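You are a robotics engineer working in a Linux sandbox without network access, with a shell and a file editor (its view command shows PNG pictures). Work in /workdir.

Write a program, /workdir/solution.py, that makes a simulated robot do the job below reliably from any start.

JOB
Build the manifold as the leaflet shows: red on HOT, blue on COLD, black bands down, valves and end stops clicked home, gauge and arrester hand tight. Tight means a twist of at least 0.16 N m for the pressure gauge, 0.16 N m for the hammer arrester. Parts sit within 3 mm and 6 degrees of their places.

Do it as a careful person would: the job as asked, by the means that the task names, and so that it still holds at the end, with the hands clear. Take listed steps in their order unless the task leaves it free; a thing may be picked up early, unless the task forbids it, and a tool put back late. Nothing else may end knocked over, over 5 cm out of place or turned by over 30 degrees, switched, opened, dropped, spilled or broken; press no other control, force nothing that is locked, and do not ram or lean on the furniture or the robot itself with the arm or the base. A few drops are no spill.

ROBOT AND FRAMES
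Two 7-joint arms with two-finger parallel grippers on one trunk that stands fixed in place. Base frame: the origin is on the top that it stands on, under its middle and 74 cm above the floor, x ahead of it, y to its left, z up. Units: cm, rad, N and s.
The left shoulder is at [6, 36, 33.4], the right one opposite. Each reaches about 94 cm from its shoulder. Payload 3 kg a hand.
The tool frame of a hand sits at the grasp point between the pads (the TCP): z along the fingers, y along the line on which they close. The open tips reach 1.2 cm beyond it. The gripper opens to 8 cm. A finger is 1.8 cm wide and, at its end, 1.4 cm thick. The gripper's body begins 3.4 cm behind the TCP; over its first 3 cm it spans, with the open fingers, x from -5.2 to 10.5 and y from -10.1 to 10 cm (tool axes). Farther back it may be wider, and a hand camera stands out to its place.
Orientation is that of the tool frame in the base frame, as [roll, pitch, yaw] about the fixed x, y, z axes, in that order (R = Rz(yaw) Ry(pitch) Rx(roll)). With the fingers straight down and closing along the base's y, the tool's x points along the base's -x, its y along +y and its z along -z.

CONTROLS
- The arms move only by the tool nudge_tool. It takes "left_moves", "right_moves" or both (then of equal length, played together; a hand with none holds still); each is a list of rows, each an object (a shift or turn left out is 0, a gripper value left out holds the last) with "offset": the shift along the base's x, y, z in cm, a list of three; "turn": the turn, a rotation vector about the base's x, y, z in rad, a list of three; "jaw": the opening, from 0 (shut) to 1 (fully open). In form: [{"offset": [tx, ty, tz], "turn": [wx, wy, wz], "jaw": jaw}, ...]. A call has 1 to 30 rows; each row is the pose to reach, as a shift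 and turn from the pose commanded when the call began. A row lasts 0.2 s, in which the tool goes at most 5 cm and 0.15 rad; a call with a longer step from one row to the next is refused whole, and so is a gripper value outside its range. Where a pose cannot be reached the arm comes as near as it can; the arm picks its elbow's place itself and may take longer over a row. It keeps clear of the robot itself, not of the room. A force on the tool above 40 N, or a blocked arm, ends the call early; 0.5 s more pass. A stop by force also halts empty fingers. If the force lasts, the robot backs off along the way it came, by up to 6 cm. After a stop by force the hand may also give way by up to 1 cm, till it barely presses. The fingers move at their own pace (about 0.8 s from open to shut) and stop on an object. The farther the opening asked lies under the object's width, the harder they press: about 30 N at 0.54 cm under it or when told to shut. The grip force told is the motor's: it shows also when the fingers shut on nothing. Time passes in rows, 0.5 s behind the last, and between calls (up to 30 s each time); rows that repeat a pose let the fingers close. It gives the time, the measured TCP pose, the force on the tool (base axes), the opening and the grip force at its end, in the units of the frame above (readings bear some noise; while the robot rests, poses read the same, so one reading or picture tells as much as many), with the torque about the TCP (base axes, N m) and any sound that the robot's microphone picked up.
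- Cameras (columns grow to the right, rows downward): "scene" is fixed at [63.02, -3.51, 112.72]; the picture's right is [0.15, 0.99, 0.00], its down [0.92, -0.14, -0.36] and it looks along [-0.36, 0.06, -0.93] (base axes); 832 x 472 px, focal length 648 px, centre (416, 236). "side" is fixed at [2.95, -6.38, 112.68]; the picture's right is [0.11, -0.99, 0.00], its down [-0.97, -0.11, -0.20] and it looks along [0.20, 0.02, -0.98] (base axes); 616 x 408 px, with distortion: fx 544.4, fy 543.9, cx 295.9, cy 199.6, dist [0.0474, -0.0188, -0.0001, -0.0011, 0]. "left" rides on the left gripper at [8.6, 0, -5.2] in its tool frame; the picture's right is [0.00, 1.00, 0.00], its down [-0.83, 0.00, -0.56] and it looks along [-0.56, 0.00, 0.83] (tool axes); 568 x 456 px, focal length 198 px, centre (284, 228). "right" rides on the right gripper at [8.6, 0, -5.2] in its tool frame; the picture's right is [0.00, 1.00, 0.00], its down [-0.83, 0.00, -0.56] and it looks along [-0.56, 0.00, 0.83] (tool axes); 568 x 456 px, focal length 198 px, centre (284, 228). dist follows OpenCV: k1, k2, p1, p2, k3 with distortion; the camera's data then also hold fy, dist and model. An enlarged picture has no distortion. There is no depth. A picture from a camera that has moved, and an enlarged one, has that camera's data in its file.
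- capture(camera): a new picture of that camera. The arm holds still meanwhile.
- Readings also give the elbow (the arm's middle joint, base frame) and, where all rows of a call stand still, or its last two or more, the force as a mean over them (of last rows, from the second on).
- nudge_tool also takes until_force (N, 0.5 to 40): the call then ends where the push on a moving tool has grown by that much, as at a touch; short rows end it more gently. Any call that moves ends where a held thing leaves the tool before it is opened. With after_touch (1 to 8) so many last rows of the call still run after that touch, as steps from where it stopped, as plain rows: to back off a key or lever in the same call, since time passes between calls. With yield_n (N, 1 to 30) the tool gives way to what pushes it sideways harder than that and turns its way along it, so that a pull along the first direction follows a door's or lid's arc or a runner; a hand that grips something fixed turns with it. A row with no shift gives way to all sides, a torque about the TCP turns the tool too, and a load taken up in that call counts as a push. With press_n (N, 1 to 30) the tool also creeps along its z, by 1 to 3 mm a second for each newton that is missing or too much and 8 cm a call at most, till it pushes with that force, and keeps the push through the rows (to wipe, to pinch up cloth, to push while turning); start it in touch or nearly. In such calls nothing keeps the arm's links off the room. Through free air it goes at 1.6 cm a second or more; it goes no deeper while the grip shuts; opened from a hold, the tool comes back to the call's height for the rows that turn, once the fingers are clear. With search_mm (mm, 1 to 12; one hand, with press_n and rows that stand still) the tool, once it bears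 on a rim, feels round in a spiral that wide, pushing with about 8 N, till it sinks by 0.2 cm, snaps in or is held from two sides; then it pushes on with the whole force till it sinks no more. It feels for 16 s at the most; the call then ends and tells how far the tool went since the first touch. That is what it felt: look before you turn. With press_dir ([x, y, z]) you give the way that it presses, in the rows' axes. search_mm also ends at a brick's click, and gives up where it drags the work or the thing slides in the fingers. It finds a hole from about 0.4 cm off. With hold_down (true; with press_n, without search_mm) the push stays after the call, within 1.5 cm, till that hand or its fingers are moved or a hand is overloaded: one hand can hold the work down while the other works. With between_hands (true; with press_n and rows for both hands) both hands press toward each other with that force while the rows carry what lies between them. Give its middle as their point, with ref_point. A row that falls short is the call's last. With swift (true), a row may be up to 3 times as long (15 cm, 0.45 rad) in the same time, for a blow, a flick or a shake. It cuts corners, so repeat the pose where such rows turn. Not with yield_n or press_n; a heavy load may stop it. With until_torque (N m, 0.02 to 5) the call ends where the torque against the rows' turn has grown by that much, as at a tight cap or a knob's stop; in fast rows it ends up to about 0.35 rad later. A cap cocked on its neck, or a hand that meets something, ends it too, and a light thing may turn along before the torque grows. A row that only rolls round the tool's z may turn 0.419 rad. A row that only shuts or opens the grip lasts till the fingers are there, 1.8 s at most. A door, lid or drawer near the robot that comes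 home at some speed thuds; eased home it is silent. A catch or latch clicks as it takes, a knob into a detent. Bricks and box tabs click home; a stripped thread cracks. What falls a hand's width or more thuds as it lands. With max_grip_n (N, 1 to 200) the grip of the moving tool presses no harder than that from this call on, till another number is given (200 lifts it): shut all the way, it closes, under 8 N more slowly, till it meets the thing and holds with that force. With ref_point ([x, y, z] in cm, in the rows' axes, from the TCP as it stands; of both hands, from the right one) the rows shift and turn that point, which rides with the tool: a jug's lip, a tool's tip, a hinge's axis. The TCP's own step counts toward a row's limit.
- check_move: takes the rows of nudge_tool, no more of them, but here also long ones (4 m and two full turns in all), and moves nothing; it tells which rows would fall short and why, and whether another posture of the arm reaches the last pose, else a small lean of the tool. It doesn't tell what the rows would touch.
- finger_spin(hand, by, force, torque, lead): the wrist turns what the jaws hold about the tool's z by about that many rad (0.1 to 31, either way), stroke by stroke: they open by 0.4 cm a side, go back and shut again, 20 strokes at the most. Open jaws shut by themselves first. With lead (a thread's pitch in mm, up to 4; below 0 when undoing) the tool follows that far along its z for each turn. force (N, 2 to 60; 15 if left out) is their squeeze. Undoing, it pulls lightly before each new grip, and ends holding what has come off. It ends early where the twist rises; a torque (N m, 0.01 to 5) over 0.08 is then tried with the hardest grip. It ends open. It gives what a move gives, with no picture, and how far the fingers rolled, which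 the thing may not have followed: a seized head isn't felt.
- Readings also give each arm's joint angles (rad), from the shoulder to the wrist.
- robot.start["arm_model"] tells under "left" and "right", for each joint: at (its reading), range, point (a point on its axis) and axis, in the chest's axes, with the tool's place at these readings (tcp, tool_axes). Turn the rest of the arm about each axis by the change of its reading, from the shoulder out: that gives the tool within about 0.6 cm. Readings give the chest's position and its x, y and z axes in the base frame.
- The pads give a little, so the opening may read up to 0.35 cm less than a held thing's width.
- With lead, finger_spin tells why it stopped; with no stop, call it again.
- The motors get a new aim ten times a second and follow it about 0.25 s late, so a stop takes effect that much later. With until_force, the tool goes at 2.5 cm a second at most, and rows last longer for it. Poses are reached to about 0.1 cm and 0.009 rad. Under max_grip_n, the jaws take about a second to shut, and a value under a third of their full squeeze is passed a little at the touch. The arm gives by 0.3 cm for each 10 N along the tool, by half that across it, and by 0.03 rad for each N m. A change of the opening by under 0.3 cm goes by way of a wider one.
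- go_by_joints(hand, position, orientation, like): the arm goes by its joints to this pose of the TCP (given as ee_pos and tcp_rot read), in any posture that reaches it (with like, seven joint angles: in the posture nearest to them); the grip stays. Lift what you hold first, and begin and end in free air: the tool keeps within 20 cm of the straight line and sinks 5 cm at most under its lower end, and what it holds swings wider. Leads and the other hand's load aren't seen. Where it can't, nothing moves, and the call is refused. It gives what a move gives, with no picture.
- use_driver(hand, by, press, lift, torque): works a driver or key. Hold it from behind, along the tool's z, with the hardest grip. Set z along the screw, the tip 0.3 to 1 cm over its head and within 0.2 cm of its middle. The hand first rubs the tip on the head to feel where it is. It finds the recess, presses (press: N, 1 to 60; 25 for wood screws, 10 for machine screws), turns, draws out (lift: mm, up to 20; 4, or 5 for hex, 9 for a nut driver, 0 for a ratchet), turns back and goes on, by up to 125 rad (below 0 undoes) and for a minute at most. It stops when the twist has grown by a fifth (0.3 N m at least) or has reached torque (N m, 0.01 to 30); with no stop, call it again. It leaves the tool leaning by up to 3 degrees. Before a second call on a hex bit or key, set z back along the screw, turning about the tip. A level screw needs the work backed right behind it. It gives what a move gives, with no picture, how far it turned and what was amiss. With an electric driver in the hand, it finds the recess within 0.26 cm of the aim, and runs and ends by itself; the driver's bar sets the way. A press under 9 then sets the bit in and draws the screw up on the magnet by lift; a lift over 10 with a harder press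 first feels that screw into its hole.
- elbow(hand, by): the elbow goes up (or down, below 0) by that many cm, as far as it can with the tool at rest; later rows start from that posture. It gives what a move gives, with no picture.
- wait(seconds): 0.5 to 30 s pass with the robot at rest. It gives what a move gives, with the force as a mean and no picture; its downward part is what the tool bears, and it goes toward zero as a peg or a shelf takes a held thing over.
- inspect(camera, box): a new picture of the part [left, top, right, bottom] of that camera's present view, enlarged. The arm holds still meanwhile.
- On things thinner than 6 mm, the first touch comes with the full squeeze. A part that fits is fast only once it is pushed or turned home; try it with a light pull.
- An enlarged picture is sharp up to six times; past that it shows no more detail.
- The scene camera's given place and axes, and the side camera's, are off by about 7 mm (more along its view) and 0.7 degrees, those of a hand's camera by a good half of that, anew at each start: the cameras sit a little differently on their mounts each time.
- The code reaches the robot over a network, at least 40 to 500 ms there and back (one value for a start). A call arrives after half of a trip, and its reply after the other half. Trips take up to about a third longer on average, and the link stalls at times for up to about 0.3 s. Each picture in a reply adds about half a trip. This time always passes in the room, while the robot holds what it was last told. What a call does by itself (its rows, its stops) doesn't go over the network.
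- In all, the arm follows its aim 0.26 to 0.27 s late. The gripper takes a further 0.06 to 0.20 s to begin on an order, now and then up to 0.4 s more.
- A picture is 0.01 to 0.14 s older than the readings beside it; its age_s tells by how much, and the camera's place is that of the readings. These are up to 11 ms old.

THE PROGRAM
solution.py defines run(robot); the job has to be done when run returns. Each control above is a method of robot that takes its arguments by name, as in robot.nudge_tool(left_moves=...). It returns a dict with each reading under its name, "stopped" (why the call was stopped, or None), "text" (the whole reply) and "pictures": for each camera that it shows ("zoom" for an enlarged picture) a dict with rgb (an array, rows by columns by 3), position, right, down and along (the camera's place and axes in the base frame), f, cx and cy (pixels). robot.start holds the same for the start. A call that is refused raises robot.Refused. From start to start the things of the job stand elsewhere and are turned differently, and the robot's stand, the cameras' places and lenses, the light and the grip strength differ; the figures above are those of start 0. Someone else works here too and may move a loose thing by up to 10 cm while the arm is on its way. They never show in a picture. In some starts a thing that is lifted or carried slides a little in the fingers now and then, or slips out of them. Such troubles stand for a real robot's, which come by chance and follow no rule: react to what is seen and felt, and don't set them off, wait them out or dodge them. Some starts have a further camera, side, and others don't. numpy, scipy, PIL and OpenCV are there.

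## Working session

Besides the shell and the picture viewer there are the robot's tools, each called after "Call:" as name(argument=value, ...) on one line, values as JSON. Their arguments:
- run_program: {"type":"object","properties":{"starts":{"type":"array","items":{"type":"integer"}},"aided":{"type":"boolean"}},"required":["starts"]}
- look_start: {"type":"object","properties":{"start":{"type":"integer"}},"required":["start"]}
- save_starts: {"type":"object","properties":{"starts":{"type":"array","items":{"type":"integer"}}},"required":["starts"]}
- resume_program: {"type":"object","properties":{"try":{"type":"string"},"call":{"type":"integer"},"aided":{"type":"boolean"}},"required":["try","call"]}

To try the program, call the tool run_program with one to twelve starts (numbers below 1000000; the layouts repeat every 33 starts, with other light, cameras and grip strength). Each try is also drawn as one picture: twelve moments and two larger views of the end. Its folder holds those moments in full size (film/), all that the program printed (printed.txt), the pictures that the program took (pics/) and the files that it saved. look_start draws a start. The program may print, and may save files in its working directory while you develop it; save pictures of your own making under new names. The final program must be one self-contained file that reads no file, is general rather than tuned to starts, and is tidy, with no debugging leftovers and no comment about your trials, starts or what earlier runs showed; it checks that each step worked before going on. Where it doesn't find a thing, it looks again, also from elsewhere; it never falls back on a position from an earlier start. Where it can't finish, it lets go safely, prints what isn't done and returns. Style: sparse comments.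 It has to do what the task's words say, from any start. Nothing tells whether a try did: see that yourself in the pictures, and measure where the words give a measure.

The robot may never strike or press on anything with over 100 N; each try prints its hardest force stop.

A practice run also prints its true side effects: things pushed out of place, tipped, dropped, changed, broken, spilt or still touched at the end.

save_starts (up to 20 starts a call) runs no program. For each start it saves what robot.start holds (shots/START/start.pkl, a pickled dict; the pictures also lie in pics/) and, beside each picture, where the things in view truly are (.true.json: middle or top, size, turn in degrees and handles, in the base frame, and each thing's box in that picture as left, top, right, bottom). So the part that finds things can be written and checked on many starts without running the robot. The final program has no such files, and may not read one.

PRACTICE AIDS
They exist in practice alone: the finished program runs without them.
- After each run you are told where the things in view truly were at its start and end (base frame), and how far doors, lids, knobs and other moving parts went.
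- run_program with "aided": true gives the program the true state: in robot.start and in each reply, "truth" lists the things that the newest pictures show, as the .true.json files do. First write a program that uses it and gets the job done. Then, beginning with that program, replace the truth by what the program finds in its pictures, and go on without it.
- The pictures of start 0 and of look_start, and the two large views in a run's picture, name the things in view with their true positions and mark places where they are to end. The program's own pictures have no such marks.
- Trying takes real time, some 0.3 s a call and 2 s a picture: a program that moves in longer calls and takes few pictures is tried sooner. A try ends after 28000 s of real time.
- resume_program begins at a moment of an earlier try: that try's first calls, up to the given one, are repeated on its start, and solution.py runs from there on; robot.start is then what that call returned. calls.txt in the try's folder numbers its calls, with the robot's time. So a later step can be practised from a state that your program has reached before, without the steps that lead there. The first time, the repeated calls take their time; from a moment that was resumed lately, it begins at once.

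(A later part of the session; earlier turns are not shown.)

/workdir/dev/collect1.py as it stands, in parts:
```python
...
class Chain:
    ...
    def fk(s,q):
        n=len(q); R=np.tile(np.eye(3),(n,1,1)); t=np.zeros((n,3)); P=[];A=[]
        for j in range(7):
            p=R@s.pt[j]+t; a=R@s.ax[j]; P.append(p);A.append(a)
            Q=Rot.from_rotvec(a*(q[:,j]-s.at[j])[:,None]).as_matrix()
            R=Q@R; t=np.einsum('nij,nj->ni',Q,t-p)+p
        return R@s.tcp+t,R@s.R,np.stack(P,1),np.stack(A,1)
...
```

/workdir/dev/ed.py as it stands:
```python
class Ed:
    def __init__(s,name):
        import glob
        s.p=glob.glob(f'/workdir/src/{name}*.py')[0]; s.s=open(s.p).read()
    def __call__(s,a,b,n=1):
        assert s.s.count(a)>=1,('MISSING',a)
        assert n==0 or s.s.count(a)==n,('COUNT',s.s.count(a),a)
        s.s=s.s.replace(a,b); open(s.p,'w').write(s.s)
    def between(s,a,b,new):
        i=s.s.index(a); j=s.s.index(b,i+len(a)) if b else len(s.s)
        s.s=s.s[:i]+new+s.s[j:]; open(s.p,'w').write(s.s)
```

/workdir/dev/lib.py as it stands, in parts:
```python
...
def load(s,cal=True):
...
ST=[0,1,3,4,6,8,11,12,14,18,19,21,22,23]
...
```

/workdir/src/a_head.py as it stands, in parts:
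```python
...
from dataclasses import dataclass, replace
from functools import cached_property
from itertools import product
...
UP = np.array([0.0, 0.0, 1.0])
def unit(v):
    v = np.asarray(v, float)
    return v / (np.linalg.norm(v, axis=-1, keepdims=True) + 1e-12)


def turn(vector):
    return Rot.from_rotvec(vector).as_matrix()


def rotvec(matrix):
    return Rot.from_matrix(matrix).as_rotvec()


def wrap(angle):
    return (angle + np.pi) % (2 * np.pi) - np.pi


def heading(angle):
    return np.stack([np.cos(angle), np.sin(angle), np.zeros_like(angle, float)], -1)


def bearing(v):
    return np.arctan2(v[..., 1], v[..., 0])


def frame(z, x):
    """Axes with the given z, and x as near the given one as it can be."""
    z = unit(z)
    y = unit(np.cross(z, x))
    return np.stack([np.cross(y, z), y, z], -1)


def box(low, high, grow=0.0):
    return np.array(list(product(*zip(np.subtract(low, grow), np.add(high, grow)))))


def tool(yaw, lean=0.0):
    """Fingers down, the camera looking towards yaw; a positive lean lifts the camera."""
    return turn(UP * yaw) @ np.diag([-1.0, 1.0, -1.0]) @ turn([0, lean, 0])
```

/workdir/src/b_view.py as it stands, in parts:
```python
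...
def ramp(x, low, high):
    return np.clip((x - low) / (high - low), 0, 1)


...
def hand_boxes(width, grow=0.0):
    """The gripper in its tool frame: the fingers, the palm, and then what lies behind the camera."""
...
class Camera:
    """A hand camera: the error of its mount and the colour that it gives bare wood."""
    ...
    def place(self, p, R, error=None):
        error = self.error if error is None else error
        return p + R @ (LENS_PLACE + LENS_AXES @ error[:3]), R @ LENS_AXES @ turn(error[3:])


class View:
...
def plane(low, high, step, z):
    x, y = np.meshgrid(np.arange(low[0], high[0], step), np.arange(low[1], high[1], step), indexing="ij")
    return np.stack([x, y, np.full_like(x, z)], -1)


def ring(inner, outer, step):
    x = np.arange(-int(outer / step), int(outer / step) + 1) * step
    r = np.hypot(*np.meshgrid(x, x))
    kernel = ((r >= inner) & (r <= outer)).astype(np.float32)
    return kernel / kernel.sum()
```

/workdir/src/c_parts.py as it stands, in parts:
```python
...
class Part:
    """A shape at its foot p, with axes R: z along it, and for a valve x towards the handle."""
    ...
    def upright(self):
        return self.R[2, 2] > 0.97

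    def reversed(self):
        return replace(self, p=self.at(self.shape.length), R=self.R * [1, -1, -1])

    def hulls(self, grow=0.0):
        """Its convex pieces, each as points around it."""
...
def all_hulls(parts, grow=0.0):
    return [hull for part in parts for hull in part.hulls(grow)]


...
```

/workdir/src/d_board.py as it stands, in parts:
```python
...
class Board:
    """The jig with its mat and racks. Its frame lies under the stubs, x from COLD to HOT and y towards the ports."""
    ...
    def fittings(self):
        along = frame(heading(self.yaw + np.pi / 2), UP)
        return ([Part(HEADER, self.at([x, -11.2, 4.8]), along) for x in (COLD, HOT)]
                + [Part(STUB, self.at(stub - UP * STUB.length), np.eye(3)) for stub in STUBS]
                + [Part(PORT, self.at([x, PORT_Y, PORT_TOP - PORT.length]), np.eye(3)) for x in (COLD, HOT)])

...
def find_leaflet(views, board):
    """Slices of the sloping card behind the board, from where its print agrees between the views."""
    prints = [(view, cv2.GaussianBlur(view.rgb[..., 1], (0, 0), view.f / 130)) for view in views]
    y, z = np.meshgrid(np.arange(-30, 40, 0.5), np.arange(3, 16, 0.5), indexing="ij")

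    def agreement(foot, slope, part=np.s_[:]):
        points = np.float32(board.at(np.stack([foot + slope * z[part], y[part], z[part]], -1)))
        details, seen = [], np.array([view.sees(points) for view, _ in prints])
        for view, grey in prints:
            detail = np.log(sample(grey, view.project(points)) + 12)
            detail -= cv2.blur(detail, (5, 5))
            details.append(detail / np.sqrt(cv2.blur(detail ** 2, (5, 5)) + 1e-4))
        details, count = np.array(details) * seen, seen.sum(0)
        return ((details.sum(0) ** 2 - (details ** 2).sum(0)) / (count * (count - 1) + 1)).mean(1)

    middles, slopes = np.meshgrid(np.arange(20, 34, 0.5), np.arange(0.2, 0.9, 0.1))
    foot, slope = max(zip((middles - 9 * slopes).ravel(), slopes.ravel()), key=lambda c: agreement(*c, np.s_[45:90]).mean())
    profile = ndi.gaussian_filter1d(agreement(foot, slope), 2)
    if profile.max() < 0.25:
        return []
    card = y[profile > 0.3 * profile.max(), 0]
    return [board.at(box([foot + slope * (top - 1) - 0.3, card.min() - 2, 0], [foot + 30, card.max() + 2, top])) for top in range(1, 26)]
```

```bash
cd /workdir; python3 - <<'E'
exec(open('/workdir/dev/ed.py').read())
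e=Ed('a_')
e("return turn(UP * yaw) @ np.diag([-1.0, 1.0, -1.0]) @ turn([0, lean, 0])","return turn(np.multiply.outer(yaw, UP)) @ np.diag([-1.0, 1.0, -1.0]) @ turn(np.multiply.outer(lean, [0, 1, 0]))")
e('''def box(low''','''def swing(a, b):
    """The shortest turn from one direction to another."""
    return turn(unit(np.cross(a, b)) * np.arctan2(np.linalg.norm(np.cross(a, b)), a @ b))


def every(*values):
    """All combinations, as one array for each argument."""
    return [axis.ravel() for axis in np.meshgrid(*values, indexing="ij")]


def box(low''')
e=Ed('d_')
e("card = y[profile > 0.3 * profile.max(), 0]","card = y[profile > 0.25 * profile.max(), 0]")
e=Ed('c_')
e('''    def reversed(self):''','''    def carried(self, p, R):
        """From a tool's frame into the base frame."""
        return replace(self, p=p + R @ self.p, R=R @ self.R)

    def within(self, p, R):
        return self.carried(-p @ R, R.T)

    def reversed(self):''')
E
cat > src/e_arm.py <<'E'
# ---------------------------------------------------------------- the arms


class Setback(Exception):
    """Something went wrong that a new look and a new try may mend."""


class Arm:
    def __init__(self, robot, name):
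        self.robot, self.name, self.camera = robot, name, Camera()
        self.shoulder = np.add(robot.start["chest position"], robot.start["arm_model"][name]["point"][1])
        self.side = np.sign(self.shoulder[1])
        self.rest = self.shoulder + [39, 14 * self.side, 11]
        self.held = None
        self.read(robot.start)

    def read(self, reply):
        self.p = np.array(reply[f"{self.name}_ee_pos"], float)
        self.R = Rot.from_euler("xyz", reply[f"{self.name}_tcp_rot"]).as_matrix()
        self.force = np.array(reply.get(f"{self.name}_mean force", reply[f"{self.name}_contact_force"]), float)
        self.moment = np.array(reply[f"{self.name}_moment"], float)
        self.width, self.stopped, self.heard = reply[f"{self.name}_width"], reply["stopped"], str(reply.get("heard", ""))

    def rows(self, poses):
        return [{"offset": (p - self.p).tolist(), "turn": rotvec(R @ self.R.T).tolist()} for p, R in poses]

    def move(self, p=None, R=None, pace=4.0, rest=0, opening=None, **options):
        """One straight leg, reckoned from the measured pose; tells whether it ran to its end."""
        p, R = self.p if p is None else p, self.R if R is None else R
        shift, roll = p - self.p, rotvec(R @ self.R.T)
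        count = int(max(np.linalg.norm(shift) / pace, np.linalg.norm(roll) / 0.14)) + 1
        if count + rest > 30:
            return (self.move(self.p + shift / 2, turn(roll / 2) @ self.R, pace, 0, opening, **options)
                    and self.move(p, R, pace, rest, opening, **options))
        shares = np.minimum(np.arange(1, count + rest + 1) / count, 1)
        rows = self.rows((self.p + share * shift, turn(share * roll) @ self.R) for share in shares)
        if opening is not None:
            rows = [dict(row, jaw=float(np.clip(opening / 8, 0, 1))) for row in rows]
        self.read(self.robot.nudge_tool(**{f"{self.name}_moves": rows}, **options))
        if self.held and opening is None and self.width < GRIPS[self.held.shape].width - 0.6:
            raise Setback(f"the {self.held.shape.name} slipped out of the fingers")
        return not self.stopped

    def home_in(self, p, R, tolerance=0.025):
        for _ in range(5):
            self.move(p, R, pace=1.0, rest=2)
            if np.linalg.norm(self.p - p) < tolerance and np.linalg.norm(rotvec(R @ self.R.T)) < tolerance / 8:
                break

    def jaws(self, opening):
        self.move(opening=opening, rest=2)

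    def can_follow(self, poses):
        return f"{self.name} hand would fall short" not in self.robot.check_move(**{f"{self.name}_moves": self.rows(poses)})

    def look(self, point=None, half=None):
        """A picture from the hand; with a point, enlarged to that far around it."""
        eye, axes = self.camera.place(self.p, self.R)
        if point is None:
            picture = self.robot.capture(camera=self.name)["pictures"][self.name]
        else:
            whole = self.robot.start["pictures"][self.name]
            size, local = np.array(whole["rgb"].shape[1::-1]), (point - eye) @ axes
            span = size / size[1] * np.clip(1.15 * half * whole["f"] / local[2], size[1] / 12, size[1] / 2 - 1)
            centre = np.clip(size / 2 + whole["f"] * local[:2] / local[2], span, size - span)
            corners = np.r_[centre - span, centre + span].astype(int).tolist()
            picture = self.robot.inspect(camera=self.name, box=corners)["pictures"]["zoom"]
        return View(self.camera, self.p, self.R, self.width, picture)

    def posture(self, p, R):
        """The wrist's distance from the shoulder, the hand's roll from the middle of its range, and the arm's bearing."""
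        along = R[..., 2]
        flange = p - 20.7 * along - self.shoulder
        out = unit(flange * [1, 1, 0])
        out = unit(out - (out * along).sum(-1, keepdims=True) * along)
        roll = np.arctan2(-(out * R[..., 1]).sum(-1), -(out * R[..., 0]).sum(-1))
        return np.linalg.norm(flange - 8.8 * out, axis=-1), wrap(roll - np.pi / 4), bearing(flange)

    def strain(self, p, R):
        """Zero in an easy posture, infinite out of reach."""
        distance, roll, _ = self.posture(p, R)
        across = -self.side * p[..., 1]
        cost = (0.1 * np.abs(roll) + 2 * ramp(np.abs(roll), 2.1, 2.7) + 2 * ramp(-distance, -25, -20) + 2 * ramp(distance, 62, 71)
                + 2 * ramp(across, 0, 24))
        return np.where((np.abs(roll) < 2.7) & (distance > 20.5) & (distance < 71) & (across < 24), cost, np.inf)

    def route(self, p, R, bench):
        """Legs back along the tool, across as low as is safe, and in along the tool; the wrist rolls the way it can."""
        ends = (self.p, self.R), (p, R)
        (_, roll0, bearing0), (_, roll1, bearing1) = (self.posture(*end) for end in ends)
        yaw, expected = bearing(self.R[:, 1]) - np.pi / 2, roll1 - roll0 + wrap(bearing1 - bearing0)
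        half_turn = (expected + wrap(bearing(R[:, 1]) - bearing(self.R[:, 1]) - expected)) / 2
        points = hand_points(self.width if self.held else 8.0)
        if self.held:
            points = np.concatenate([points, *self.held.hulls()])
        for height in np.arange(8.0, 44.0, 2.0):
            up, over = ((q - Q[:, 2] * max(height - q[2], 0) / -Q[2, 2], Q) for q, Q in ends)
            middle = (up[0] + over[0]) / 2
            out = (middle - self.shoulder) * [1, 1, 0]
            nearest = min(np.linalg.norm((q - self.shoulder)[:2]) for q, _ in (up, over))
            middle += unit(out) * max(min(nearest + 6, 30) - np.linalg.norm(out), 0)
            legs = [up, (middle, tool(yaw + half_turn, np.arcsin((self.R[2, 0] + R[2, 0]) / 2))), over]
            passed = [(a + t * (b - a), turn(t * rotvec(B @ A.T)) @ A) for (a, A), (b, B) in zip(legs, legs[1:]) for t in np.linspace(0, 1, 20)]
            if bench.room(points, *map(np.array, zip(*passed)), wide=True).min() > 1.5:
                break
        if abs(half_turn) < 0.7 and np.linalg.norm(middle - (up[0] + over[0]) / 2) < 1:
            del legs[1]
        return legs + [(p, R)]

    def follow(self, legs, opening=None):
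        for p, R in legs:
            last = p is legs[-1][0]
            if last or np.linalg.norm(p - self.p) > 0.6 or np.linalg.norm(rotvec(R @ self.R.T)) > 0.03:
                if not self.move(p, R, rest=2 * last, opening=opening if last else None):
                    raise Setback(f"the {self.name} arm was stopped on its way: {self.stopped}")


@cache
def hand_skin():
    """Points over the gripper with its fingers shut, and the side on which each moves as they open."""
    rows = []
    for k, corners in enumerate(hand_boxes(0.0)):
        low, high = corners.min(0), corners.max(0)
        step = 0.7 if k < 4 else 1.5 if k < 7 else 2.5
        grid = np.array(every(*(np.linspace(a, b, int((b - a) / step) + 2) for a, b in zip(low, high)))).T
        grid = grid[(np.isclose(grid, low) | np.isclose(grid, high)).any(1)]
        rows.append(np.c_[grid, np.full(len(grid), np.sign(high[1] + low[1]) * (k < 4))])
    return np.concatenate(rows)


def hand_points(*widths):
    skin = hand_skin()
    return np.concatenate([skin[skin[:, 3] == 0, :3]] + [(skin[:, :3] + np.outer(skin[:, 3], [0, w / 2, 0]))[skin[:, 3] != 0] for w in widths])


class Bench:
    """How high things stand over each place of the table, the robot's own feet included."""
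    LOW, HIGH, CELL = np.array([-20, -76]), np.array([100, 76]), 0.25

    def __init__(self, hulls, arms):
        self.grid = np.float32(plane(self.LOW + self.CELL / 2, self.HIGH, self.CELL, 0.0))
        self.bare = np.zeros(self.grid.shape[:2], np.float32)
        for hull in sorted(hulls, key=lambda hull: hull[:, 2].max()):
            corners = np.rint(((hull[:, :2] - self.LOW) / self.CELL - 0.5) * 8)[:, ::-1]
            cv2.fillConvexPoly(self.bare, cv2.convexHull(corners.astype(np.int32)), float(hull[:, 2].max()), shift=3)
        to_arm = np.minimum(*(np.linalg.norm(self.grid[..., :2] - arm.shoulder[:2], axis=-1) for arm in arms))
        robot = np.maximum(np.interp(to_arm, [7.9, 8, 8.4, 9.7, 10.3, 10.5], [60, 25, 13, 9, 6, 0]),
                           np.interp(np.linalg.norm(self.grid[..., :2], axis=-1), [5, 5.1, 7, 7.1], [120, 10, 10, 0]))
        self.tight = np.maximum(self.grown(0.3), np.float32(robot))
        self.wide = np.maximum(self.grown(1.3), np.float32(robot))

    def grown(self, margin):
        return cv2.dilate(self.bare, np.uint8(ring(0, margin + 0.06, self.CELL) > 0))

    def height(self, image, points):
        cells = ((points[..., :2] - np.float32(self.LOW)) / self.CELL).astype(int)
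        return image[cells[..., 0].clip(0, image.shape[0] - 1), cells[..., 1].clip(0, image.shape[1] - 1)]

    def room(self, points, p, R, wide=False):
        """For each tool pose, the least gap under points that ride with the tool."""
        world = np.float32(points) @ np.float32(R).transpose(0, 2, 1) + np.float32(p)[:, None]
        return (world[..., 2] - self.height(self.wide if wide else self.tight, world)).min(1)


E
cat > src/f_plan.py <<'E'
# ---------------------------------------------------------------- choosing grasps


@dataclass(frozen=True)
class Grip:
    """Where a shape is held: the tool's height on it, the stretch fit for the pads, and the tilt it rights itself from."""
    height: float
    stretch: tuple
    width: float
    tilt: float = 0.0


GRIPS = {GAUGE: Grip(4.5, (3.1, 5.3), 4.95), ARRESTER: Grip(8.3, (2.6, 9.2), 2.75), VALVE: Grip(5.45, (4.2, 5.75), 2.36, 0.08),
         RISER: Grip(6.7, (0.1, 7.7), 1.25), STOP: Grip(1.75, (0.3, 2.3), 2.25, 0.33)}
YAWS = np.arange(72) * np.pi / 36
DIRECT, STAND_UP, SHIFT = range(3)
STANDOFF, SPARE = 8.0, 1.3


@dataclass
class Grasp:
    cost: float
    kind: int
    arm: Arm
    p: np.ndarray
    R: np.ndarray
    opening: float


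def sweep_costs(arm, bench, p, R, widths):
    """Infinite where the hand cannot go in along its fingers to these poses, and dearer where it is a close thing."""
    cost, points = arm.strain(p, R), hand_points(*widths)
    for back in (0, 0.7, 1.5, 3, 5, STANDOFF, 12):
        open_ = np.isfinite(cost)
        cost[open_] += np.where(bench.room(points, (p - back * R[:, :, 2])[open_], R[open_]) > 0.12, 0, np.inf)
    open_ = np.isfinite(cost)
    cost[open_] += 1.5 * ramp(-bench.room(points, p[open_], R[open_], wide=True), -0.6, 1.0)
    return cost


def upright_lean(axis):
    """The tool's lean at which a part with this axis (in the tool's frame) stands upright."""
    return np.arctan2(axis[..., 0], -axis[..., 2])


def grasps(arm, part, bench, seat_costs, worst=SHIFT):
    """The arm's grasps of a part, roughly the cheapest first. seat_costs rates each of YAWS for putting it in its place."""
    grip, axis = GRIPS[part.shape], part.R[:, 2]
    yaws = YAWS if abs(axis[2]) > 0.9 else bearing(axis) + np.array([0, np.pi])
    if worst == DIRECT:
        yaw, lean, x, y, z = every(yaws, 0.0, 0.0, 0.0, [0, 0.35])
    else:
        leans = np.arange(-9, 22, 1 if len(yaws) == 2 else 3) / 20
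        yaw, lean, x, y, z = every(yaws, leans, [0, -0.3, 0.3, -0.6, 0.6], [0, -1.2, 1.2, -2.2, 2.2], [0, 0.35, 0.7])
    height = grip.height if axis[2] > -0.9 else 3.6 if part.shape is GAUGE else 0.8
    R, centre = tool(yaw, lean), np.stack([x, y, z], -1)
    p, held_axis = part.at(height) - np.einsum("nij,nj->ni", R, centre), axis @ R
    opening = grip.width + SPARE + 2 * np.abs(y)

    stretch = np.arange(*(grip.stretch if axis[2] > -0.9 else (height - 0.6, height + 1.2)), 0.1) - height
    line = centre[:, None, ::2] + held_axis[:, None, ::2] * stretch[:, None]
    contact = 0.1 * (np.abs(line - [0, 0.2]) < [0.8, 0.9]).all(-1).sum(1)
    low, high, r = part.shape.stack[:, :3].T
    rear = (z[:, None] + held_axis[:, 2:] * (np.r_[low, high] - height) - np.sqrt(1.0001 - held_axis[:, 2:] ** 2) * np.r_[r, r]).min(1)

    standing = upright_lean(held_axis)
    standing -= np.clip(standing, -grip.tilt, grip.tilt)
    corners = np.array([[0.9, 1.2], [-0.9, 1.2], [10.8, -3.4], [-5.3, -3.4]])
    depth = (np.cos(standing)[:, None] * corners[:, 1] - np.sin(standing)[:, None] * corners[:, 0]).max(1)
    stands = (np.abs(standing) < 1.0) & ((p - part.p) @ axis > depth + 0.2)
    seat_yaw = yaw - bearing(part.R[:, 0]) if part.shape is VALVE else np.full_like(yaw, YAWS[seat_costs.argmin()])
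    seat_cost = seat_costs[np.rint(seat_yaw / YAWS[1]).astype(int) % len(YAWS)]
    direct = (axis[2] > 0.99) & (lean == 0) & (x == 0) & (y == 0) & (z < 0.5) & np.isfinite(seat_cost)
    kind = np.where(direct, DIRECT, np.where(stands, STAND_UP, SHIFT))
    cost = 8 * kind + np.where(direct, seat_cost, 1.5 * np.abs(lean) + 2 * np.abs(standing)) + 3 * np.abs(y) + np.abs(x) + 1.5 * z
    cost += 3 * ramp(-contact, -1.4, -0.6)

    order = np.flatnonzero((kind <= worst) & (contact > 0.65) & (rear > -3.2) & (opening <= 8.1) & np.isfinite(arm.strain(p, R)))
    order = order[bench.room(np.concatenate(hand_boxes(grip.width)), p[order], R[order]) > 0.12]
    order = order[np.argsort((cost + arm.strain(p, R))[order])]
    for start in range(0, len(order), 300):
        batch = order[start:start + 300]
        for wide in np.unique(opening[batch]):
            some = batch[opening[batch] == wide]
            cost[some] += sweep_costs(arm, bench, p[some], R[some], np.arange(wide, grip.width - 0.1, -SPARE))
        for k in batch[np.argsort(cost[batch])]:
            if np.isfinite(cost[k]):
                yield Grasp(cost[k], kind[k], arm, p[k], R[k], opening[k])


def resting_places(arm, bench, board):
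    """Tool poses that set the held part down on the open mat, upright if it can be, and how the part then rests."""
    held, grip = arm.held, GRIPS[arm.held.shape]
    openness = ndi.distance_transform_edt(np.isclose(bench.bare, MAT_TOP), bench.CELL)
    to_things = ndi.distance_transform_edt(bench.tight < 2, bench.CELL)
    spots = board.at(plane(MAT[0], MAT[-1], 2.0, MAT_TOP).reshape(-1, 3))
    standing = upright_lean(held.R[:, 2])
    for goal in (0.0, np.copysign(np.pi / 2, standing)):
        reach = held.shape.radius + 1.2 + (held.shape.length / 2 if goal else 0)
        free = spots[bench.height(openness, spots) > reach]
        slack = max(grip.tilt, 0.3 * bool(goal))
        leans = np.unique([standing - goal - np.clip(standing - goal, -s, s) for s in np.linspace(0, slack, 4)])
        k, yaw, lean = every(np.arange(len(free)), YAWS[::3], leans)
        R = tool(yaw, lean) @ swing(held.R[:, 2], unit(held.R[:, 2] * [1, 0, 1]))
        lowest = (R[:, 2] @ np.concatenate(held.hulls()).T).min(1)
        p = free[k] - R @ (held.middle if goal else held.p)
        p[:, 2] = MAT_TOP - lowest
        cost = (arm.strain(p, R) + 3 * np.abs(standing - goal - lean) + 0.02 * np.linalg.norm(p - arm.p, axis=1)
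                - 0.4 * np.minimum(bench.height(to_things, free[k]), 8))
        order = np.flatnonzero(np.isfinite(cost) & (np.abs(lean) < 1.1))
        order = order[bench.room(np.concatenate(hand_boxes(grip.width)), p[order], R[order]) > 0.12]
        order = order[np.argsort(cost[order])][:1200]
        cost[order] += sweep_costs(arm, bench, p[order], R[order], [grip.width, grip.width + SPARE]) - arm.strain(p[order], R[order])
        for n in order[np.argsort(cost[order])][:60]:
            if np.isfinite(cost[n]):
                part = held.carried(p[n], R[n])
                axis = unit(part.R[:, 2] * [1, 1, 0]) if goal else UP
                foot = free[k[n]] + (UP * held.shape.radius - axis * held.shape.length / 2) * bool(goal)
                yield p[n], R[n], replace(part, p=foot, R=swing(part.R[:, 2], axis) @ part.R)


E
sed -i 's/from functools import cached_property/from functools import cache, cached_property/' src/a_head.py
cat >> dev/lib.py <<'E'
class FakeRobot:
    start=pickle.load(open('/workdir/shots/0/start.pkl','rb'))
def parts_of(s): return [Part([x for x in SHAPES if x.name==n][0],p,R,c,m) for n,p,R,c,m in pickle.load(open(f'/workdir/dev/parts{s}.pkl','rb'))]
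def yl(R): return round(float(wrap(bearing(R[:,1])-np.pi/2)),2),round(float(np.arcsin(R[2,0])),2)
E
cat > dev/t_plan.py <<'E'
exec(open('dev/lib.py').read())
arms=[Arm(FakeRobot,h) for h in('left','right')]
for s in [int(a) for a in sys.argv[1:]] or ST:
    c=pickle.load(open(f'/workdir/dev/cal{s}.pkl','rb')); b=Board(c['board'][0]*[1,1,0],0); ps=[p for p in parts_of(s) if p.p[1]>-44]
    for p in ps:
        if p.upright: p.p[2]=min((0,.9,2.8),key=lambda l:abs(l-p.p[2]-.2))
    fixed=[b.at(MAT)]+[b.at(w) for w in WOODWORK]+all_hulls(b.fittings())+[b.at(box([19.8+.5*(t-1)-.3,-19,0],[50,28,t])) for t in range(1,26)]
    for p in ps:
        t=time.time(); B=Bench(fixed+all_hulls([q for q in ps if q is not p]),arms); sc=np.zeros(72)
        g=[next(grasps(a,p,B,sc,DIRECT),None) for a in arms]
        if not any(g): g=[next(grasps(a,p,B,sc),None) for a in arms]
        g=min([x for x in g if x],key=lambda x:x.cost,default=None)
        if g is None or g.cost>2.5:
            print(s,p.shape.name,p.middle.round(1),'' if p.upright else p.R[:,2].round(1),g and (g.arm.name,int(g.kind),round(float(g.cost),1),yl(g.R),p.within(g.p,g.R).at(GRIPS[p.shape].height).round(1)),'%.1f'%(time.time()-t))
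            while g and g.kind>0:
                g.arm.held=p.within(g.p,g.R); g.arm.held.p[1]=0; g.arm.p=g.p; n=0; g2=None
                for pp,RR,q in resting_places(g.arm,B,b):
                    n+=1; g2=next(grasps(g.arm,q,B,sc,DIRECT if q.upright else STAND_UP),None)
                    if g2: break
                g.arm.held=None
                print('      ->',n,g2 and (q.middle.round(1),yl(RR),q.R[:,2].round(1),'then',int(g2.kind),yl(g2.R)),'%.1f'%(time.time()-t)); g,p=g2,q
E
time python3 dev/t_plan.py
```

```text
< truncated: earlier output is in /tmp/bash_jobs.1000/2979f7f3eb71/stdout >
 -0.4)) 457.6
      -> 19 (array([ 24.5, -22. ,   2. ]), (-2.62, -0.4), array([0.9, 0.5, 0. ]), 'then', 1, (-2.62, -0.4)) 457.7
      -> 19 (array([ 24.5, -22. ,   2. ]), (-2.62, -0.4), array([0.9, 0.5, 0. ]), 'then', 1, (-2.62, -0.4)) 457.9
      -> 19 (array([ 24.5, -22. ,   2.1]), (-2.62, -0.4), array([0.9, 0.5, 0. ]), 'then', 1, (-2.62, -0.4)) 458.1
      -> 19 (array([ 24.5, -22. ,   2. ]), (-2.62, -0.4), array([0.9, 0.5, 0. ]), 'then', 1, (-2.62, -0.4)) 458.3
      -> 19 (array([ 24.5, -22. ,   2. ]), (-2.62, -0.4), array([0.9, 0.5, 0. ]), 'then', 1, (-2.62, -0.4)) 458.5
      -> 19 (array([ 24.5, -22. ,   2. ]), (-2.62, -0.4), array([0.9, 0.5, 0. ]), 'then', 1, (-2.62, -0.4)) 458.7
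      -> 19 (array([ 24.5, -22. ,   2. ]), (-2.62, -0.4), array([0.9, 0.5, 0. ]), 'then', 1, (-2.62, -0.4)) 458.9
      -> 19 (array([ 24.5, -22. ,   2.1]), (-2.62, -0.4), array([0.9, 0.5, 0. ]), 'then', 1, (-2.62, -0.4)) 459.1
      -> 19 (array([ 24.5, -22. ,   2. ]), (-2.62, -0.4), array([0.9, 0.5, 0. ]), 'then', 1, (-2.62, -0.4)) 459.2
      -> 19 (array([ 24.5, -22. ,   2. ]), (-2.62, -0.4), array([0.9, 0.5, 0. ]), 'then', 1, (-2.62, -0.4)) 459.4
      -> 19 (array([ 24.5, -22. ,   2.1]), (-2.62, -0.4), array([0.9, 0.5, 0. ]), 'then', 1, (-2.62, -0.4)) 459.7
      -> 19 (array([ 24.5, -22. ,   2. ]), (-2.62, -0.4), array([0.9, 0.5, 0. ]), 'then', 1, (-2.62, -0.4)) 459.8
      -> 19 (array([ 24.5, -22. ,   2. ]), (-2.62, -0.4), array([0.9, 0.5, 0. ]), 'then', 1, (-2.62, -0.4)) 460.0
      -> 19 (array([ 24.5, -22. ,   2. ]), (-2.62, -0.4), array([0.9, 0.5, 0. ]), 'then', 1, (-2.62, -0.4)) 460.1
      -> 19 (array([ 24.5, -22. ,   2. ]), (-2.62, -0.4), array([0.9, 0.5, 0. ]), 'then', 1, (-2.62, -0.4)) 460.3
      -> 19 (array([ 24.5, -22. ,   2. ]), (-2.62, -0.4), array([0.9, 0.5, 0. ]), 'then', 1, (-2.62, -0.4)) 460.5
      -> 19 (array([ 24.5, -22. ,   2. ]), (-2.62, -0.4), array([0.9, 0.5, 0. ]), 'then', 1, (-2.62, -0.4)) 460.6
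      -> 19 (array([ 24.5, -22. ,   2.1]), (-2.62, -0.4), array([0.9, 0.5, 0. ]), 'then', 1, (-2.62, -0.4)) 460.8
      -> 19 (array([ 24.5, -22. ,   2. ]), (-2.62, -0.4), array([0.9, 0.5, 0. ]), 'then', 1, (-2.62, -0.4)) 460.9
      -> 19 (array([ 24.5, -22. ,   2. ]), (-2.62, -0.4), array([0.9, 0.5, 0. ]), 'then', 1, (-2.62, -0.4)) 461.1
      -> 19 (array([ 24.5, -22. ,   2. ]), (-2.62, -0.4), array([ 0.9,  0.5, -0. ]), 'then', 1, (-2.62, -0.4)) 461.2
      -> 19 (array([ 24.5, -22. ,   2. ]), (-2.62, -0.4), array([0.9, 0.5, 0. ]), 'then', 1, (-2.62, -0.4)) 461.4
      -> 19 (array([ 24.5, -22. ,   2.1]), (-2.62, -0.4), array([0.9, 0.5, 0. ]), 'then', 1, (-2.62, -0.4)) 461.6
      -> 19 (array([ 24.5, -22. ,   2. ]), (-2.62, -0.4), array([0.9, 0.5, 0. ]), 'then', 1, (-2.62, -0.4)) 461.8
      -> 19 (array([ 24.5, -22. ,   2. ]), (-2.62, -0.4), array([0.9, 0.5, 0. ]), 'then', 1, (-2.62, -0.4)) 461.9
      -> 19 (array([ 24.5, -22. ,   2. ]), (-2.62, -0.4), array([0.9, 0.5, 0. ]), 'then', 1, (-2.62, -0.4)) 462.1
      -> 19 (array([ 24.5, -22. ,   2. ]), (-2.62, -0.4), array([0.9, 0.5, 0. ]), 'then', 1, (-2.62, -0.4)) 462.2
      -> 19 (array([ 24.5, -22. ,   2. ]), (-2.62, -0.4), array([0.9, 0.5, 0. ]), 'then', 1, (-2.62, -0.4)) 462.4
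      -> 19 (array([ 24.5, -22. ,   2. ]), (-2.62, -0.4), array([0.9, 0.5, 0. ]), 'then', 1, (-2.62, -0.4)) 462.5
      -> 19 (array([ 24.5, -22. ,   2.1]), (-2.62, -0.4), array([0.9, 0.5, 0. ]), 'then', 1, (-2.62, -0.4)) 462.7
      -> 19 (array([ 24.5, -22. ,   2. ]), (-2.62, -0.4), array([0.9, 0.5, 0. ]), 'then', 1, (-2.62, -0.4)) 462.9
      -> 19 (array([ 24.5, -22. ,   2. ]), (-2.62, -0.4), array([0.9, 0.5, 0. ]), 'then', 1, (-2.62, -0.4)) 463.2
      -> 19 (array([ 24.5, -22. ,   2. ]), (-2.62, -0.4), array([0.9, 0.5, 0. ]), 'then', 1, (-2.62, -0.4)) 463.3
      -> 19 (array([ 24.5, -22. ,   2. ]), (-2.62, -0.4), array([0.9, 0.5, 0. ]), 'then', 1, (-2.62, -0.4)) 463.5
      -> 19 (array([ 24.5, -22. ,   2. ]), (-2.62, -0.4), array([0.9, 0.5, 0. ]), 'then', 1, (-2.62, -0.4))
Still running in the background as job /tmp/bash_jobs.1000/2979f7f3eb71 (pid 3451).
```

```bash
cd /workdir; kill -- -$(cat /tmp/bash_jobs.1000/2979f7f3eb71/pid); head -14 /tmp/bash_jobs.1000/2979f7f3eb71/stdout | cut -c1-200
```

```text
0 valve [24.  39.   3.9]  ('left', 1, 10.5, (0.79, 0.75), array([ 0., -0.,  0.])) 2.4
      -> 49 (array([38.5, 42. ,  3.9]), (1.05, 0.75), array([ 0., -0.,  1.]), 'then', 0, (0.96, 0.0)) 5.8
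0 valve [24.  25.   3.9]  ('left', 1, 10.0, (-0.61, 0.6), array([-0., -0.,  0.])) 0.7
      -> 20 (array([36.5, 28. ,  3.9]), (0.52, 0.6), array([-0.,  0.,  1.]), 'then', 0, (0.26, 0.0)) 3.0
0 valve [31.5 39.   3.9]  ('left', 1, 9.4, (0.09, 0.3), array([ 0.,  0., -0.])) 0.5
      -> 4 (array([34.5, 42. ,  3.9]), (1.05, 0.3), array([ 0., -0.,  1.]), 'then', 0, (0.96, 0.0)) 1.8
0 valve [24.  32.   3.9]  ('left', 1, 10.7, (-0.79, 0.75), array([-0., -0.,  0.])) 0.5
      -> 6 (array([36.5, 28. ,  3.9]), (0.52, 0.75), array([-0.,  0.,  1.]), 'then', 0, (0.26, 0.0)) 2.8
0 valve [31.5 25.   3.9]  ('left', 1, 8.9, (0.0, 0.3), array([ 0., -0.,  0.])) 2.8
      -> 1 (array([32.5, 24. ,  3.9]), (0.52, 0.3), array([ 0., -0.,  1.]), 'then', 0, (0.35, 0.0)) 4.6
0 valve [31.5 32.   3.9]  ('left', 1, 9.4, (0.0, 0.3), array([ 0., -0., -0.])) 2.5
      -> 1 (array([34.5, 32. ,  3.9]), (0.52, 0.3), array([ 0., -0.,  1.]), 'then', 0, (0.61, 0.0)) 3.5
0 end stop [ 29.2 -33.    2.1]  ('right', 1, 9.7, (0.35, 0.3), array([-0.,  0., -0.])) 2.2
      -> 25 (array([ 30.5, -24. ,   2.1]), (0.0, 0.3), array([ 0., -0.,  1.]), 'then', 0, (-0.26, 0.0)) 2.5
```

```bash
cd /workdir
python3 - <<'E'
exec(open('/workdir/dev/ed.py').read())
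e=Ed('f_')
e.between("YAWS = np.arange","def sweep_costs",'''YAWS, LEANS = np.arange(72) * np.pi / 36, np.arange(-6, 8) * 0.15
DIRECT, STAND_UP, SHIFT = range(3)
STANDOFF, SPARE = 8.0, 1.3


@dataclass
class Grasp:
    cost: float
    arm: Arm
    p: np.ndarray
    R: np.ndarray
    opening: float


''')
e('''def grasps(arm, part, bench, seat_costs, worst=SHIFT):
    """The arm's grasps of a part, roughly the cheapest first. seat_costs rates each of YAWS for putting it in its place."""
    grip, axis = GRIPS[part.shape], part.R[:, 2]
    yaws = YAWS if abs(axis[2]) > 0.9 else bearing(axis) + np.array([0, np.pi])
    if worst == DIRECT:
        yaw, lean, x, y, z = every(yaws, 0.0, 0.0, 0.0, [0, 0.35])
    else:
        leans = np.arange(-9, 22, 1 if len(yaws) == 2 else 3) / 20
        yaw, lean, x, y, z = every(yaws, leans, [0, -0.3, 0.3, -0.6, 0.6], [0, -1.2, 1.2, -2.2, 2.2], [0, 0.35, 0.7])
''','''def seat_costs(arm, goal, bench):
    """What it costs to put a part in its place, by the tool's lean and its yaw from the goal's x axis."""
    lean, yaw = every(LEANS, YAWS)
    grip, R = GRIPS[goal.shape], tool(yaw + bearing(goal.R[:, 0]), lean)
    cost = sweep_costs(arm, bench, np.tile(goal.at(grip.height), (len(R), 1)), R, [grip.width + SPARE])
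    cost += np.where(lean > 0, 2, 5) * np.abs(lean) + np.where((goal.shape in THREADED) & (lean != 0), np.inf, 0)
    return ndi.maximum_filter1d(cost.reshape(len(LEANS), -1), 3, mode="wrap")


def grasps(arm, part, bench, seating, worst=SHIFT, plain=False):
    """The arm's grasps of a part, roughly the cheapest first; plain ones have it in the middle of the pads."""
    grip, axis = GRIPS[part.shape], part.R[:, 2]
    if abs(axis[2]) > 0.9:
        yaws, leans = YAWS, LEANS[3:]
    else:
        yaws, leans, plain = bearing(axis) + np.array([0, np.pi]), np.arange(-12, 22) / 20, False
    offsets = (0, 0, [0, 0.35]) if plain else ([0, -0.3, 0.3, -0.6, 0.6], [0, -1.2, 1.2, -2.2, 2.2], [0, 0.35, 0.7])
    yaw, lean, x, y, z = every(yaws, leans, *offsets)
''')
e.between("    standing = upright_lean(held_axis)\n","    order = np.flatnonzero((kind",'''    upright = upright_lean(held_axis)
    row = np.rint((upright + 0.045 * np.sign(upright) - LEANS[0]) / 0.15).astype(int)
    handle = bearing(np.einsum("nij,nj->ni", tool(0 * yaw, upright), part.R[:, 0] @ R))
    padded = np.pad(seating, ((1, 1), (0, 0)), constant_values=np.inf)
    row, column = (row + 1).clip(0, len(padded) - 1), np.rint(-handle / YAWS[1]).astype(int) % len(YAWS)
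    seat_cost = padded[row, column] if part.shape is VALVE else padded.min(1)[row]

    standing = upright - np.clip(upright, -grip.tilt, grip.tilt)
    corners = np.array([[0.9, 1.2], [-0.9, 1.2], [10.8, -3.4], [-5.3, -3.4]])
    depth = (np.cos(standing)[:, None] * corners[:, 1] - np.sin(standing)[:, None] * corners[:, 0]).max(1)
    stands = (np.abs(standing) < 1.0) & ((p - part.p) @ axis > depth + 0.2)
    kind = np.where(np.isfinite(seat_cost), DIRECT, np.where(stands, STAND_UP, SHIFT))
    cost = np.where(kind == DIRECT, seat_cost, 8 * kind + 2 * np.abs(standing)) + np.abs(lean)
    cost += 3 * np.abs(y) + np.abs(x) + 1.5 * z + 3 * ramp(-contact, -1.4, -0.6)

''')
e("yield Grasp(cost[k], kind[k], arm,","yield Grasp(cost[k], arm,")
e("        for n in order[np.argsort(cost[order])][:60]:\n","""        order = order[np.argsort(cost[order])]
        for n in order[np.sort(np.unique(4 * k[order] + (yaw[order] // (np.pi / 2)), return_index=True)[1])][:40]:
""")
e=Ed('c_')
e("SHAPES = (GAUGE, ARRESTER, VALVE, RISER, STOP)\n","THREADED = (GAUGE, ARRESTER)\nSHAPES = (*THREADED, VALVE, RISER, STOP)\n")
e=Ed('e_')
e.between("        for height in np.arange(8.0, 44.0, 2.0):","            legs = [up,",'''        for height in np.arange(8.0, 44.0, 2.0):
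            up, over = ((self.outside(np.r_[q[:2], max(q[2], height)], 17), Q) for q, Q in ends)
            nearest = min(np.linalg.norm((q - self.shoulder)[:2]) for q, _ in (up, over))
            middle = self.outside((up[0] + over[0]) / 2, min(nearest + 8, 30))
''')
e('''    def route(self, p, R, bench):
        """Legs back along the tool, across as low as is safe, and in along the tool; the wrist rolls the way it can."""''','''    def outside(self, p, radius):
        """The point, pushed away from the arm's own foot if it is nearer than that."""
        out = (p - self.shoulder) * [1, 1, 0]
        return p + unit(out) * max(radius - np.linalg.norm(out), 0)

    def route(self, p, R, bench):
        """Legs up, across as low as is safe, and down; the wrist rolls the way that it can."""''')
E
cat > dev/t_plan.py <<'E'
exec(open('dev/lib.py').read())
arms=[Arm(FakeRobot,h) for h in('left','right')]
FOOT={GAUGE:7.1,ARRESTER:7.1,VALVE:7.68,RISER:11.85,STOP:17.85}
for s in [int(a) for a in sys.argv[1:]] or ST:
    c=pickle.load(open(f'/workdir/dev/cal{s}.pkl','rb')); b=Board(c['board'][0]*[1,1,0],0); ps=[p for p in parts_of(s) if p.p[1]>-44]
    for p in ps:
        if p.upright: p.p[2]=min((0,.9,2.8),key=lambda l:abs(l-p.p[2]-.2))
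    fixed=[b.at(MAT)]+[b.at(w) for w in WOODWORK]+all_hulls(b.fittings())+[b.at(box([19.8+.5*(t-1)-.3,-19,0],[50,28,t])) for t in range(1,26)]
    seats=[(GAUGE,None,COLD,PORT_Y),(ARRESTER,None,HOT,PORT_Y)]+[(sh,c,x,y) for sh in(VALVE,RISER,STOP) for c,x in((RED,HOT),(BLUE,COLD)) for y in(7,0,-7)]
    placed=[]; t0=time.time(); line=''
    for sh,col,x,y in seats:
        goal=Part(sh,b.at([x,y,FOOT[sh]]),turn(UP*np.pi)); t=time.time()
        cand=[p for p in ps if p.shape is sh and p.colour in(None,col)]
        if not cand: print('  no',sh.name); continue
        B0=Bench(fixed+all_hulls(ps+[q for q in placed if np.linalg.norm((q.p-goal.p)[:2])>2]),arms); sc={a:seat_costs(a,goal,B0) for a in arms}
        p=cand[0]; ps.remove(p); B=Bench(fixed+all_hulls(ps+placed),arms)
        for n in range(3):
            g=[next(grasps(a,p,B,sc[a],DIRECT,True),None) for a in arms]
            if min([x.cost for x in g if x]+[99])>6: g=[next(grasps(a,p,B,sc[a]),None) for a in arms]
            g=min([x for x in g if x],key=lambda x:x.cost,default=None)
            if g is None or g.cost>5: print('  ',s,p.shape.name,p.middle.round(1),'' if p.upright else p.R[:,2].round(1),g and (g.arm.name,round(float(g.cost),1),yl(g.R),p.within(g.p,g.R).at(GRIPS[p.shape].height).round(1)),'%.1f'%(time.time()-t))
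            if g is None: break
            line+=' %s%.2f'%(g.arm.name[0],yl(g.R)[1])
            h=p.within(g.p,g.R); lu=upright_lean(h.R[:,2])
            if g.cost<8 or (abs(lu)<.9 and sh not in THREADED and sh is not VALVE): break
            g.arm.held=h; h.p[1]=0; g.arm.p=g.p; n=0; g2=None
            for pp,RR,q in resting_places(g.arm,B,b):
                n+=1; g2=next(grasps(g.arm,q,B,sc[g.arm],DIRECT if q.upright else STAND_UP,True),None)
                if g2: break
            g.arm.held=None
            print('      ->',n,g2 and (q.middle.round(1),yl(RR),q.R[:,2].round(1),'then',round(g2.cost,1),yl(g2.R)),'%.1f'%(time.time()-t)); p=q
            if not g2: break
        placed.append(goal)
    print(s,line.replace('0.00','0').replace('0.','.'),'%.0f s'%(time.time()-t0))
E
(timeout 500 python3 dev/t_plan.py 0 1 3 4 6 8 11 > /tmp/a.txt 2>&1 &  timeout 500 python3 dev/t_plan.py 12 14 18 19 21 22 23 > /tmp/b.txt 2>&1; wait); cat /tmp/a.txt /tmp/b.txt | sed 's/array//g' | head -90
```

```text
  no arrester
   0 end stop [ 17.3 -36.8   2.1]  None 3.9
0  l0 l.75 l.45 l.30 l.45 l.75 l.30 r0 r0 r.15 r0 r0 r0 r0 r.45 l0 r.45 r.45 31 s
  no arrester
1  l0 l.75 l.15 l.30 l.45 l.75 l.30 r0 r0 r.15 r0 r0 r0 r.45 r0 l0 l0 r0 r.60 25 s
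   3 gauge [46.5 32.1  3.3] [-0.  1.  0.] ('left', 20.5, (1.59, 0.35), ([-0.3,  0. , -0. ])) 2.1
      -> 0 None 2.1
Traceback (most recent call last):
  File "/workdir/dev/t_plan.py", line 31, in <module>
    print('      ->',n,g2 and (q.middle.round(1),yl(RR),q.R[:,2].round(1),'then',round(g2.cost,1),yl(g2.R)),'%.1f'%(time.time()-t)); p=q
                                                                                                                                       ^
NameError: name 'q' is not defined
   12 gauge [51.5 20.   2.8] [0.9 0.  0.3] ('left', 19.8, (0.02, 0.2), ([ 0., -0.,  0.])) 5.1
      -> 0 None 5.2
Traceback (most recent call last):
  File "/workdir/dev/t_plan.py", line 31, in <module>
    print('      ->',n,g2 and (q.middle.round(1),yl(RR),q.R[:,2].round(1),'then',round(g2.cost,1),yl(g2.R)),'%.1f'%(time.time()-t)); p=q
                                                                                                                                       ^
NameError: name 'q' is not defined
```

```bash
cd /workdir; cat src/[a-f]_*.py - > solution.py <<'E'
import pickle
def run(robot):
    a=Arm(robot,'right'); L=Arm(robot,'left')
    a.move(np.array([34,-36,16.]),tool(0,.5)); out=[]; first=True
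    for az in (0,0.6,-0.3):
      for lean in (0.6,0.75,0.9,1.05):
        for g in (0,.35,.7,-.35,-.7):
          for jaw in ((0.45,1.0) if abs(g)>.5 and az==0 else (1.0,)):
            R=tool(az+g,lean); ds=np.arange(17,9.9,-.25)
            poses=[(a.shoulder*[1,1,0]+heading(az)*22+UP*7,R)]+[(a.shoulder*[1,1,0]+heading(az)*d+UP*3.0,R) for d in ds]
            r=robot.check_move(right_moves=[dict(x,jaw=jaw) for x in a.rows(poses)])
            if first: print({k:v for k,v in r.items() if not k.startswith(('left_','right_','chest','truth','pictures','text'))}); first=False
            out.append((az,lean,g,jaw,r.get('right hand would fall short')))
    pickle.dump(out,open('probe.pkl','wb'))
E
```

```text
(no output)
```

Call:
run_program(starts=[23], aided=true)

```text
start 23: the program ran to its end; ended at 17 s after 69 calls; force stops 0; side effects: none; picture: runs/022_start23/film.png
truly, at the start (base frame, cm): red riser pipe middle [50.0, -39.5, 4.8], turned -90.0 degrees; blue riser pipe middle [50.0, -32.5, 4.8], turned -90.0 degrees; blue riser pipe middle [50.0, -25.5, 4.8], turned -90.0 degrees; red riser pipe middle [42.5, -39.5, 4.8], turned -90.0 degrees; blue riser pipe middle [42.5, -32.5, 4.8], turned -90.0 degrees; red riser pipe middle [42.5, -25.5, 4.8], turned -90.0 degrees; red stop valve middle [27.6, 34.5, 3.9], turned 107.0 degrees; blue stop valve middle [26.2, 24.7, 3.9], turned 33.0 degrees; blue stop valve middle [28.2, 17.9, 3.9], turned 121.0 degrees; red stop valve middle [37.3, 36.0, 3.9], turned -154.0 degrees; blue stop valve middle [39.3, 27.9, 3.9], turned -82.0 degrees; red stop valve middle [36.0, 20.0, 3.9], turned -90.0 degrees; push-fit end stop middle [14.9, -22.6, 1.3], turned 100.0 degrees; push-fit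 end stop middle [29.3, -33.1, 2.2], turned 105.0 degrees; push-fit end stop middle [16.8, -35.8, 1.3], turned -54.0 degrees; push-fit end stop middle [36.0, -26.7, 2.2], turned -69.0 degrees
truly, at the end (base frame, cm): red riser pipe middle [50.0, -39.5, 4.8], turned -90.0 degrees; blue riser pipe middle [50.0, -32.5, 4.8], turned -90.0 degrees; blue riser pipe middle [50.0, -25.5, 4.8], turned -90.0 degrees; red riser pipe middle [42.5, -39.5, 4.8], turned -90.0 degrees; blue riser pipe middle [42.5, -32.5, 4.8], turned -90.0 degrees; red riser pipe middle [42.5, -25.5, 4.8], turned -90.0 degrees; red stop valve middle [27.6, 34.5, 3.9], turned 107.0 degrees; blue stop valve middle [26.2, 24.7, 3.9], turned 33.0 degrees; blue stop valve middle [28.2, 17.9, 3.9], turned 121.0 degrees; red stop valve middle [37.3, 36.0, 3.9], turned -154.0 degrees; blue stop valve middle [39.3, 27.9, 3.9], turned -82.0 degrees; red stop valve middle [36.0, 20.0, 3.9], turned -90.0 degrees; push-fit end stop middle [14.9, -22.6, 1.3], turned 100.0 degrees; push-fit end stop middle [29.3, -33.1, 2.2], turned 105.0 degrees; push-fit end stop middle [16.8, -35.8, 1.3], turned -54.0 degrees; push-fit end stop middle [36.0, -26.7, 2.2], turned -69.0 degrees
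{'stopped': None, 'right hand would fall short': 'row 10, 11, 12, 13, 14, 15, 16, 17, 18, 19, 20, 21, 22, 23, 24, 25, 26, 27, 28, 29, 30 (row 10: joint 4 at its end (1 is at the shoulder); short by 0.3 cm and 0.0 rad; no clear posture reaches the last pose from here)'}
```

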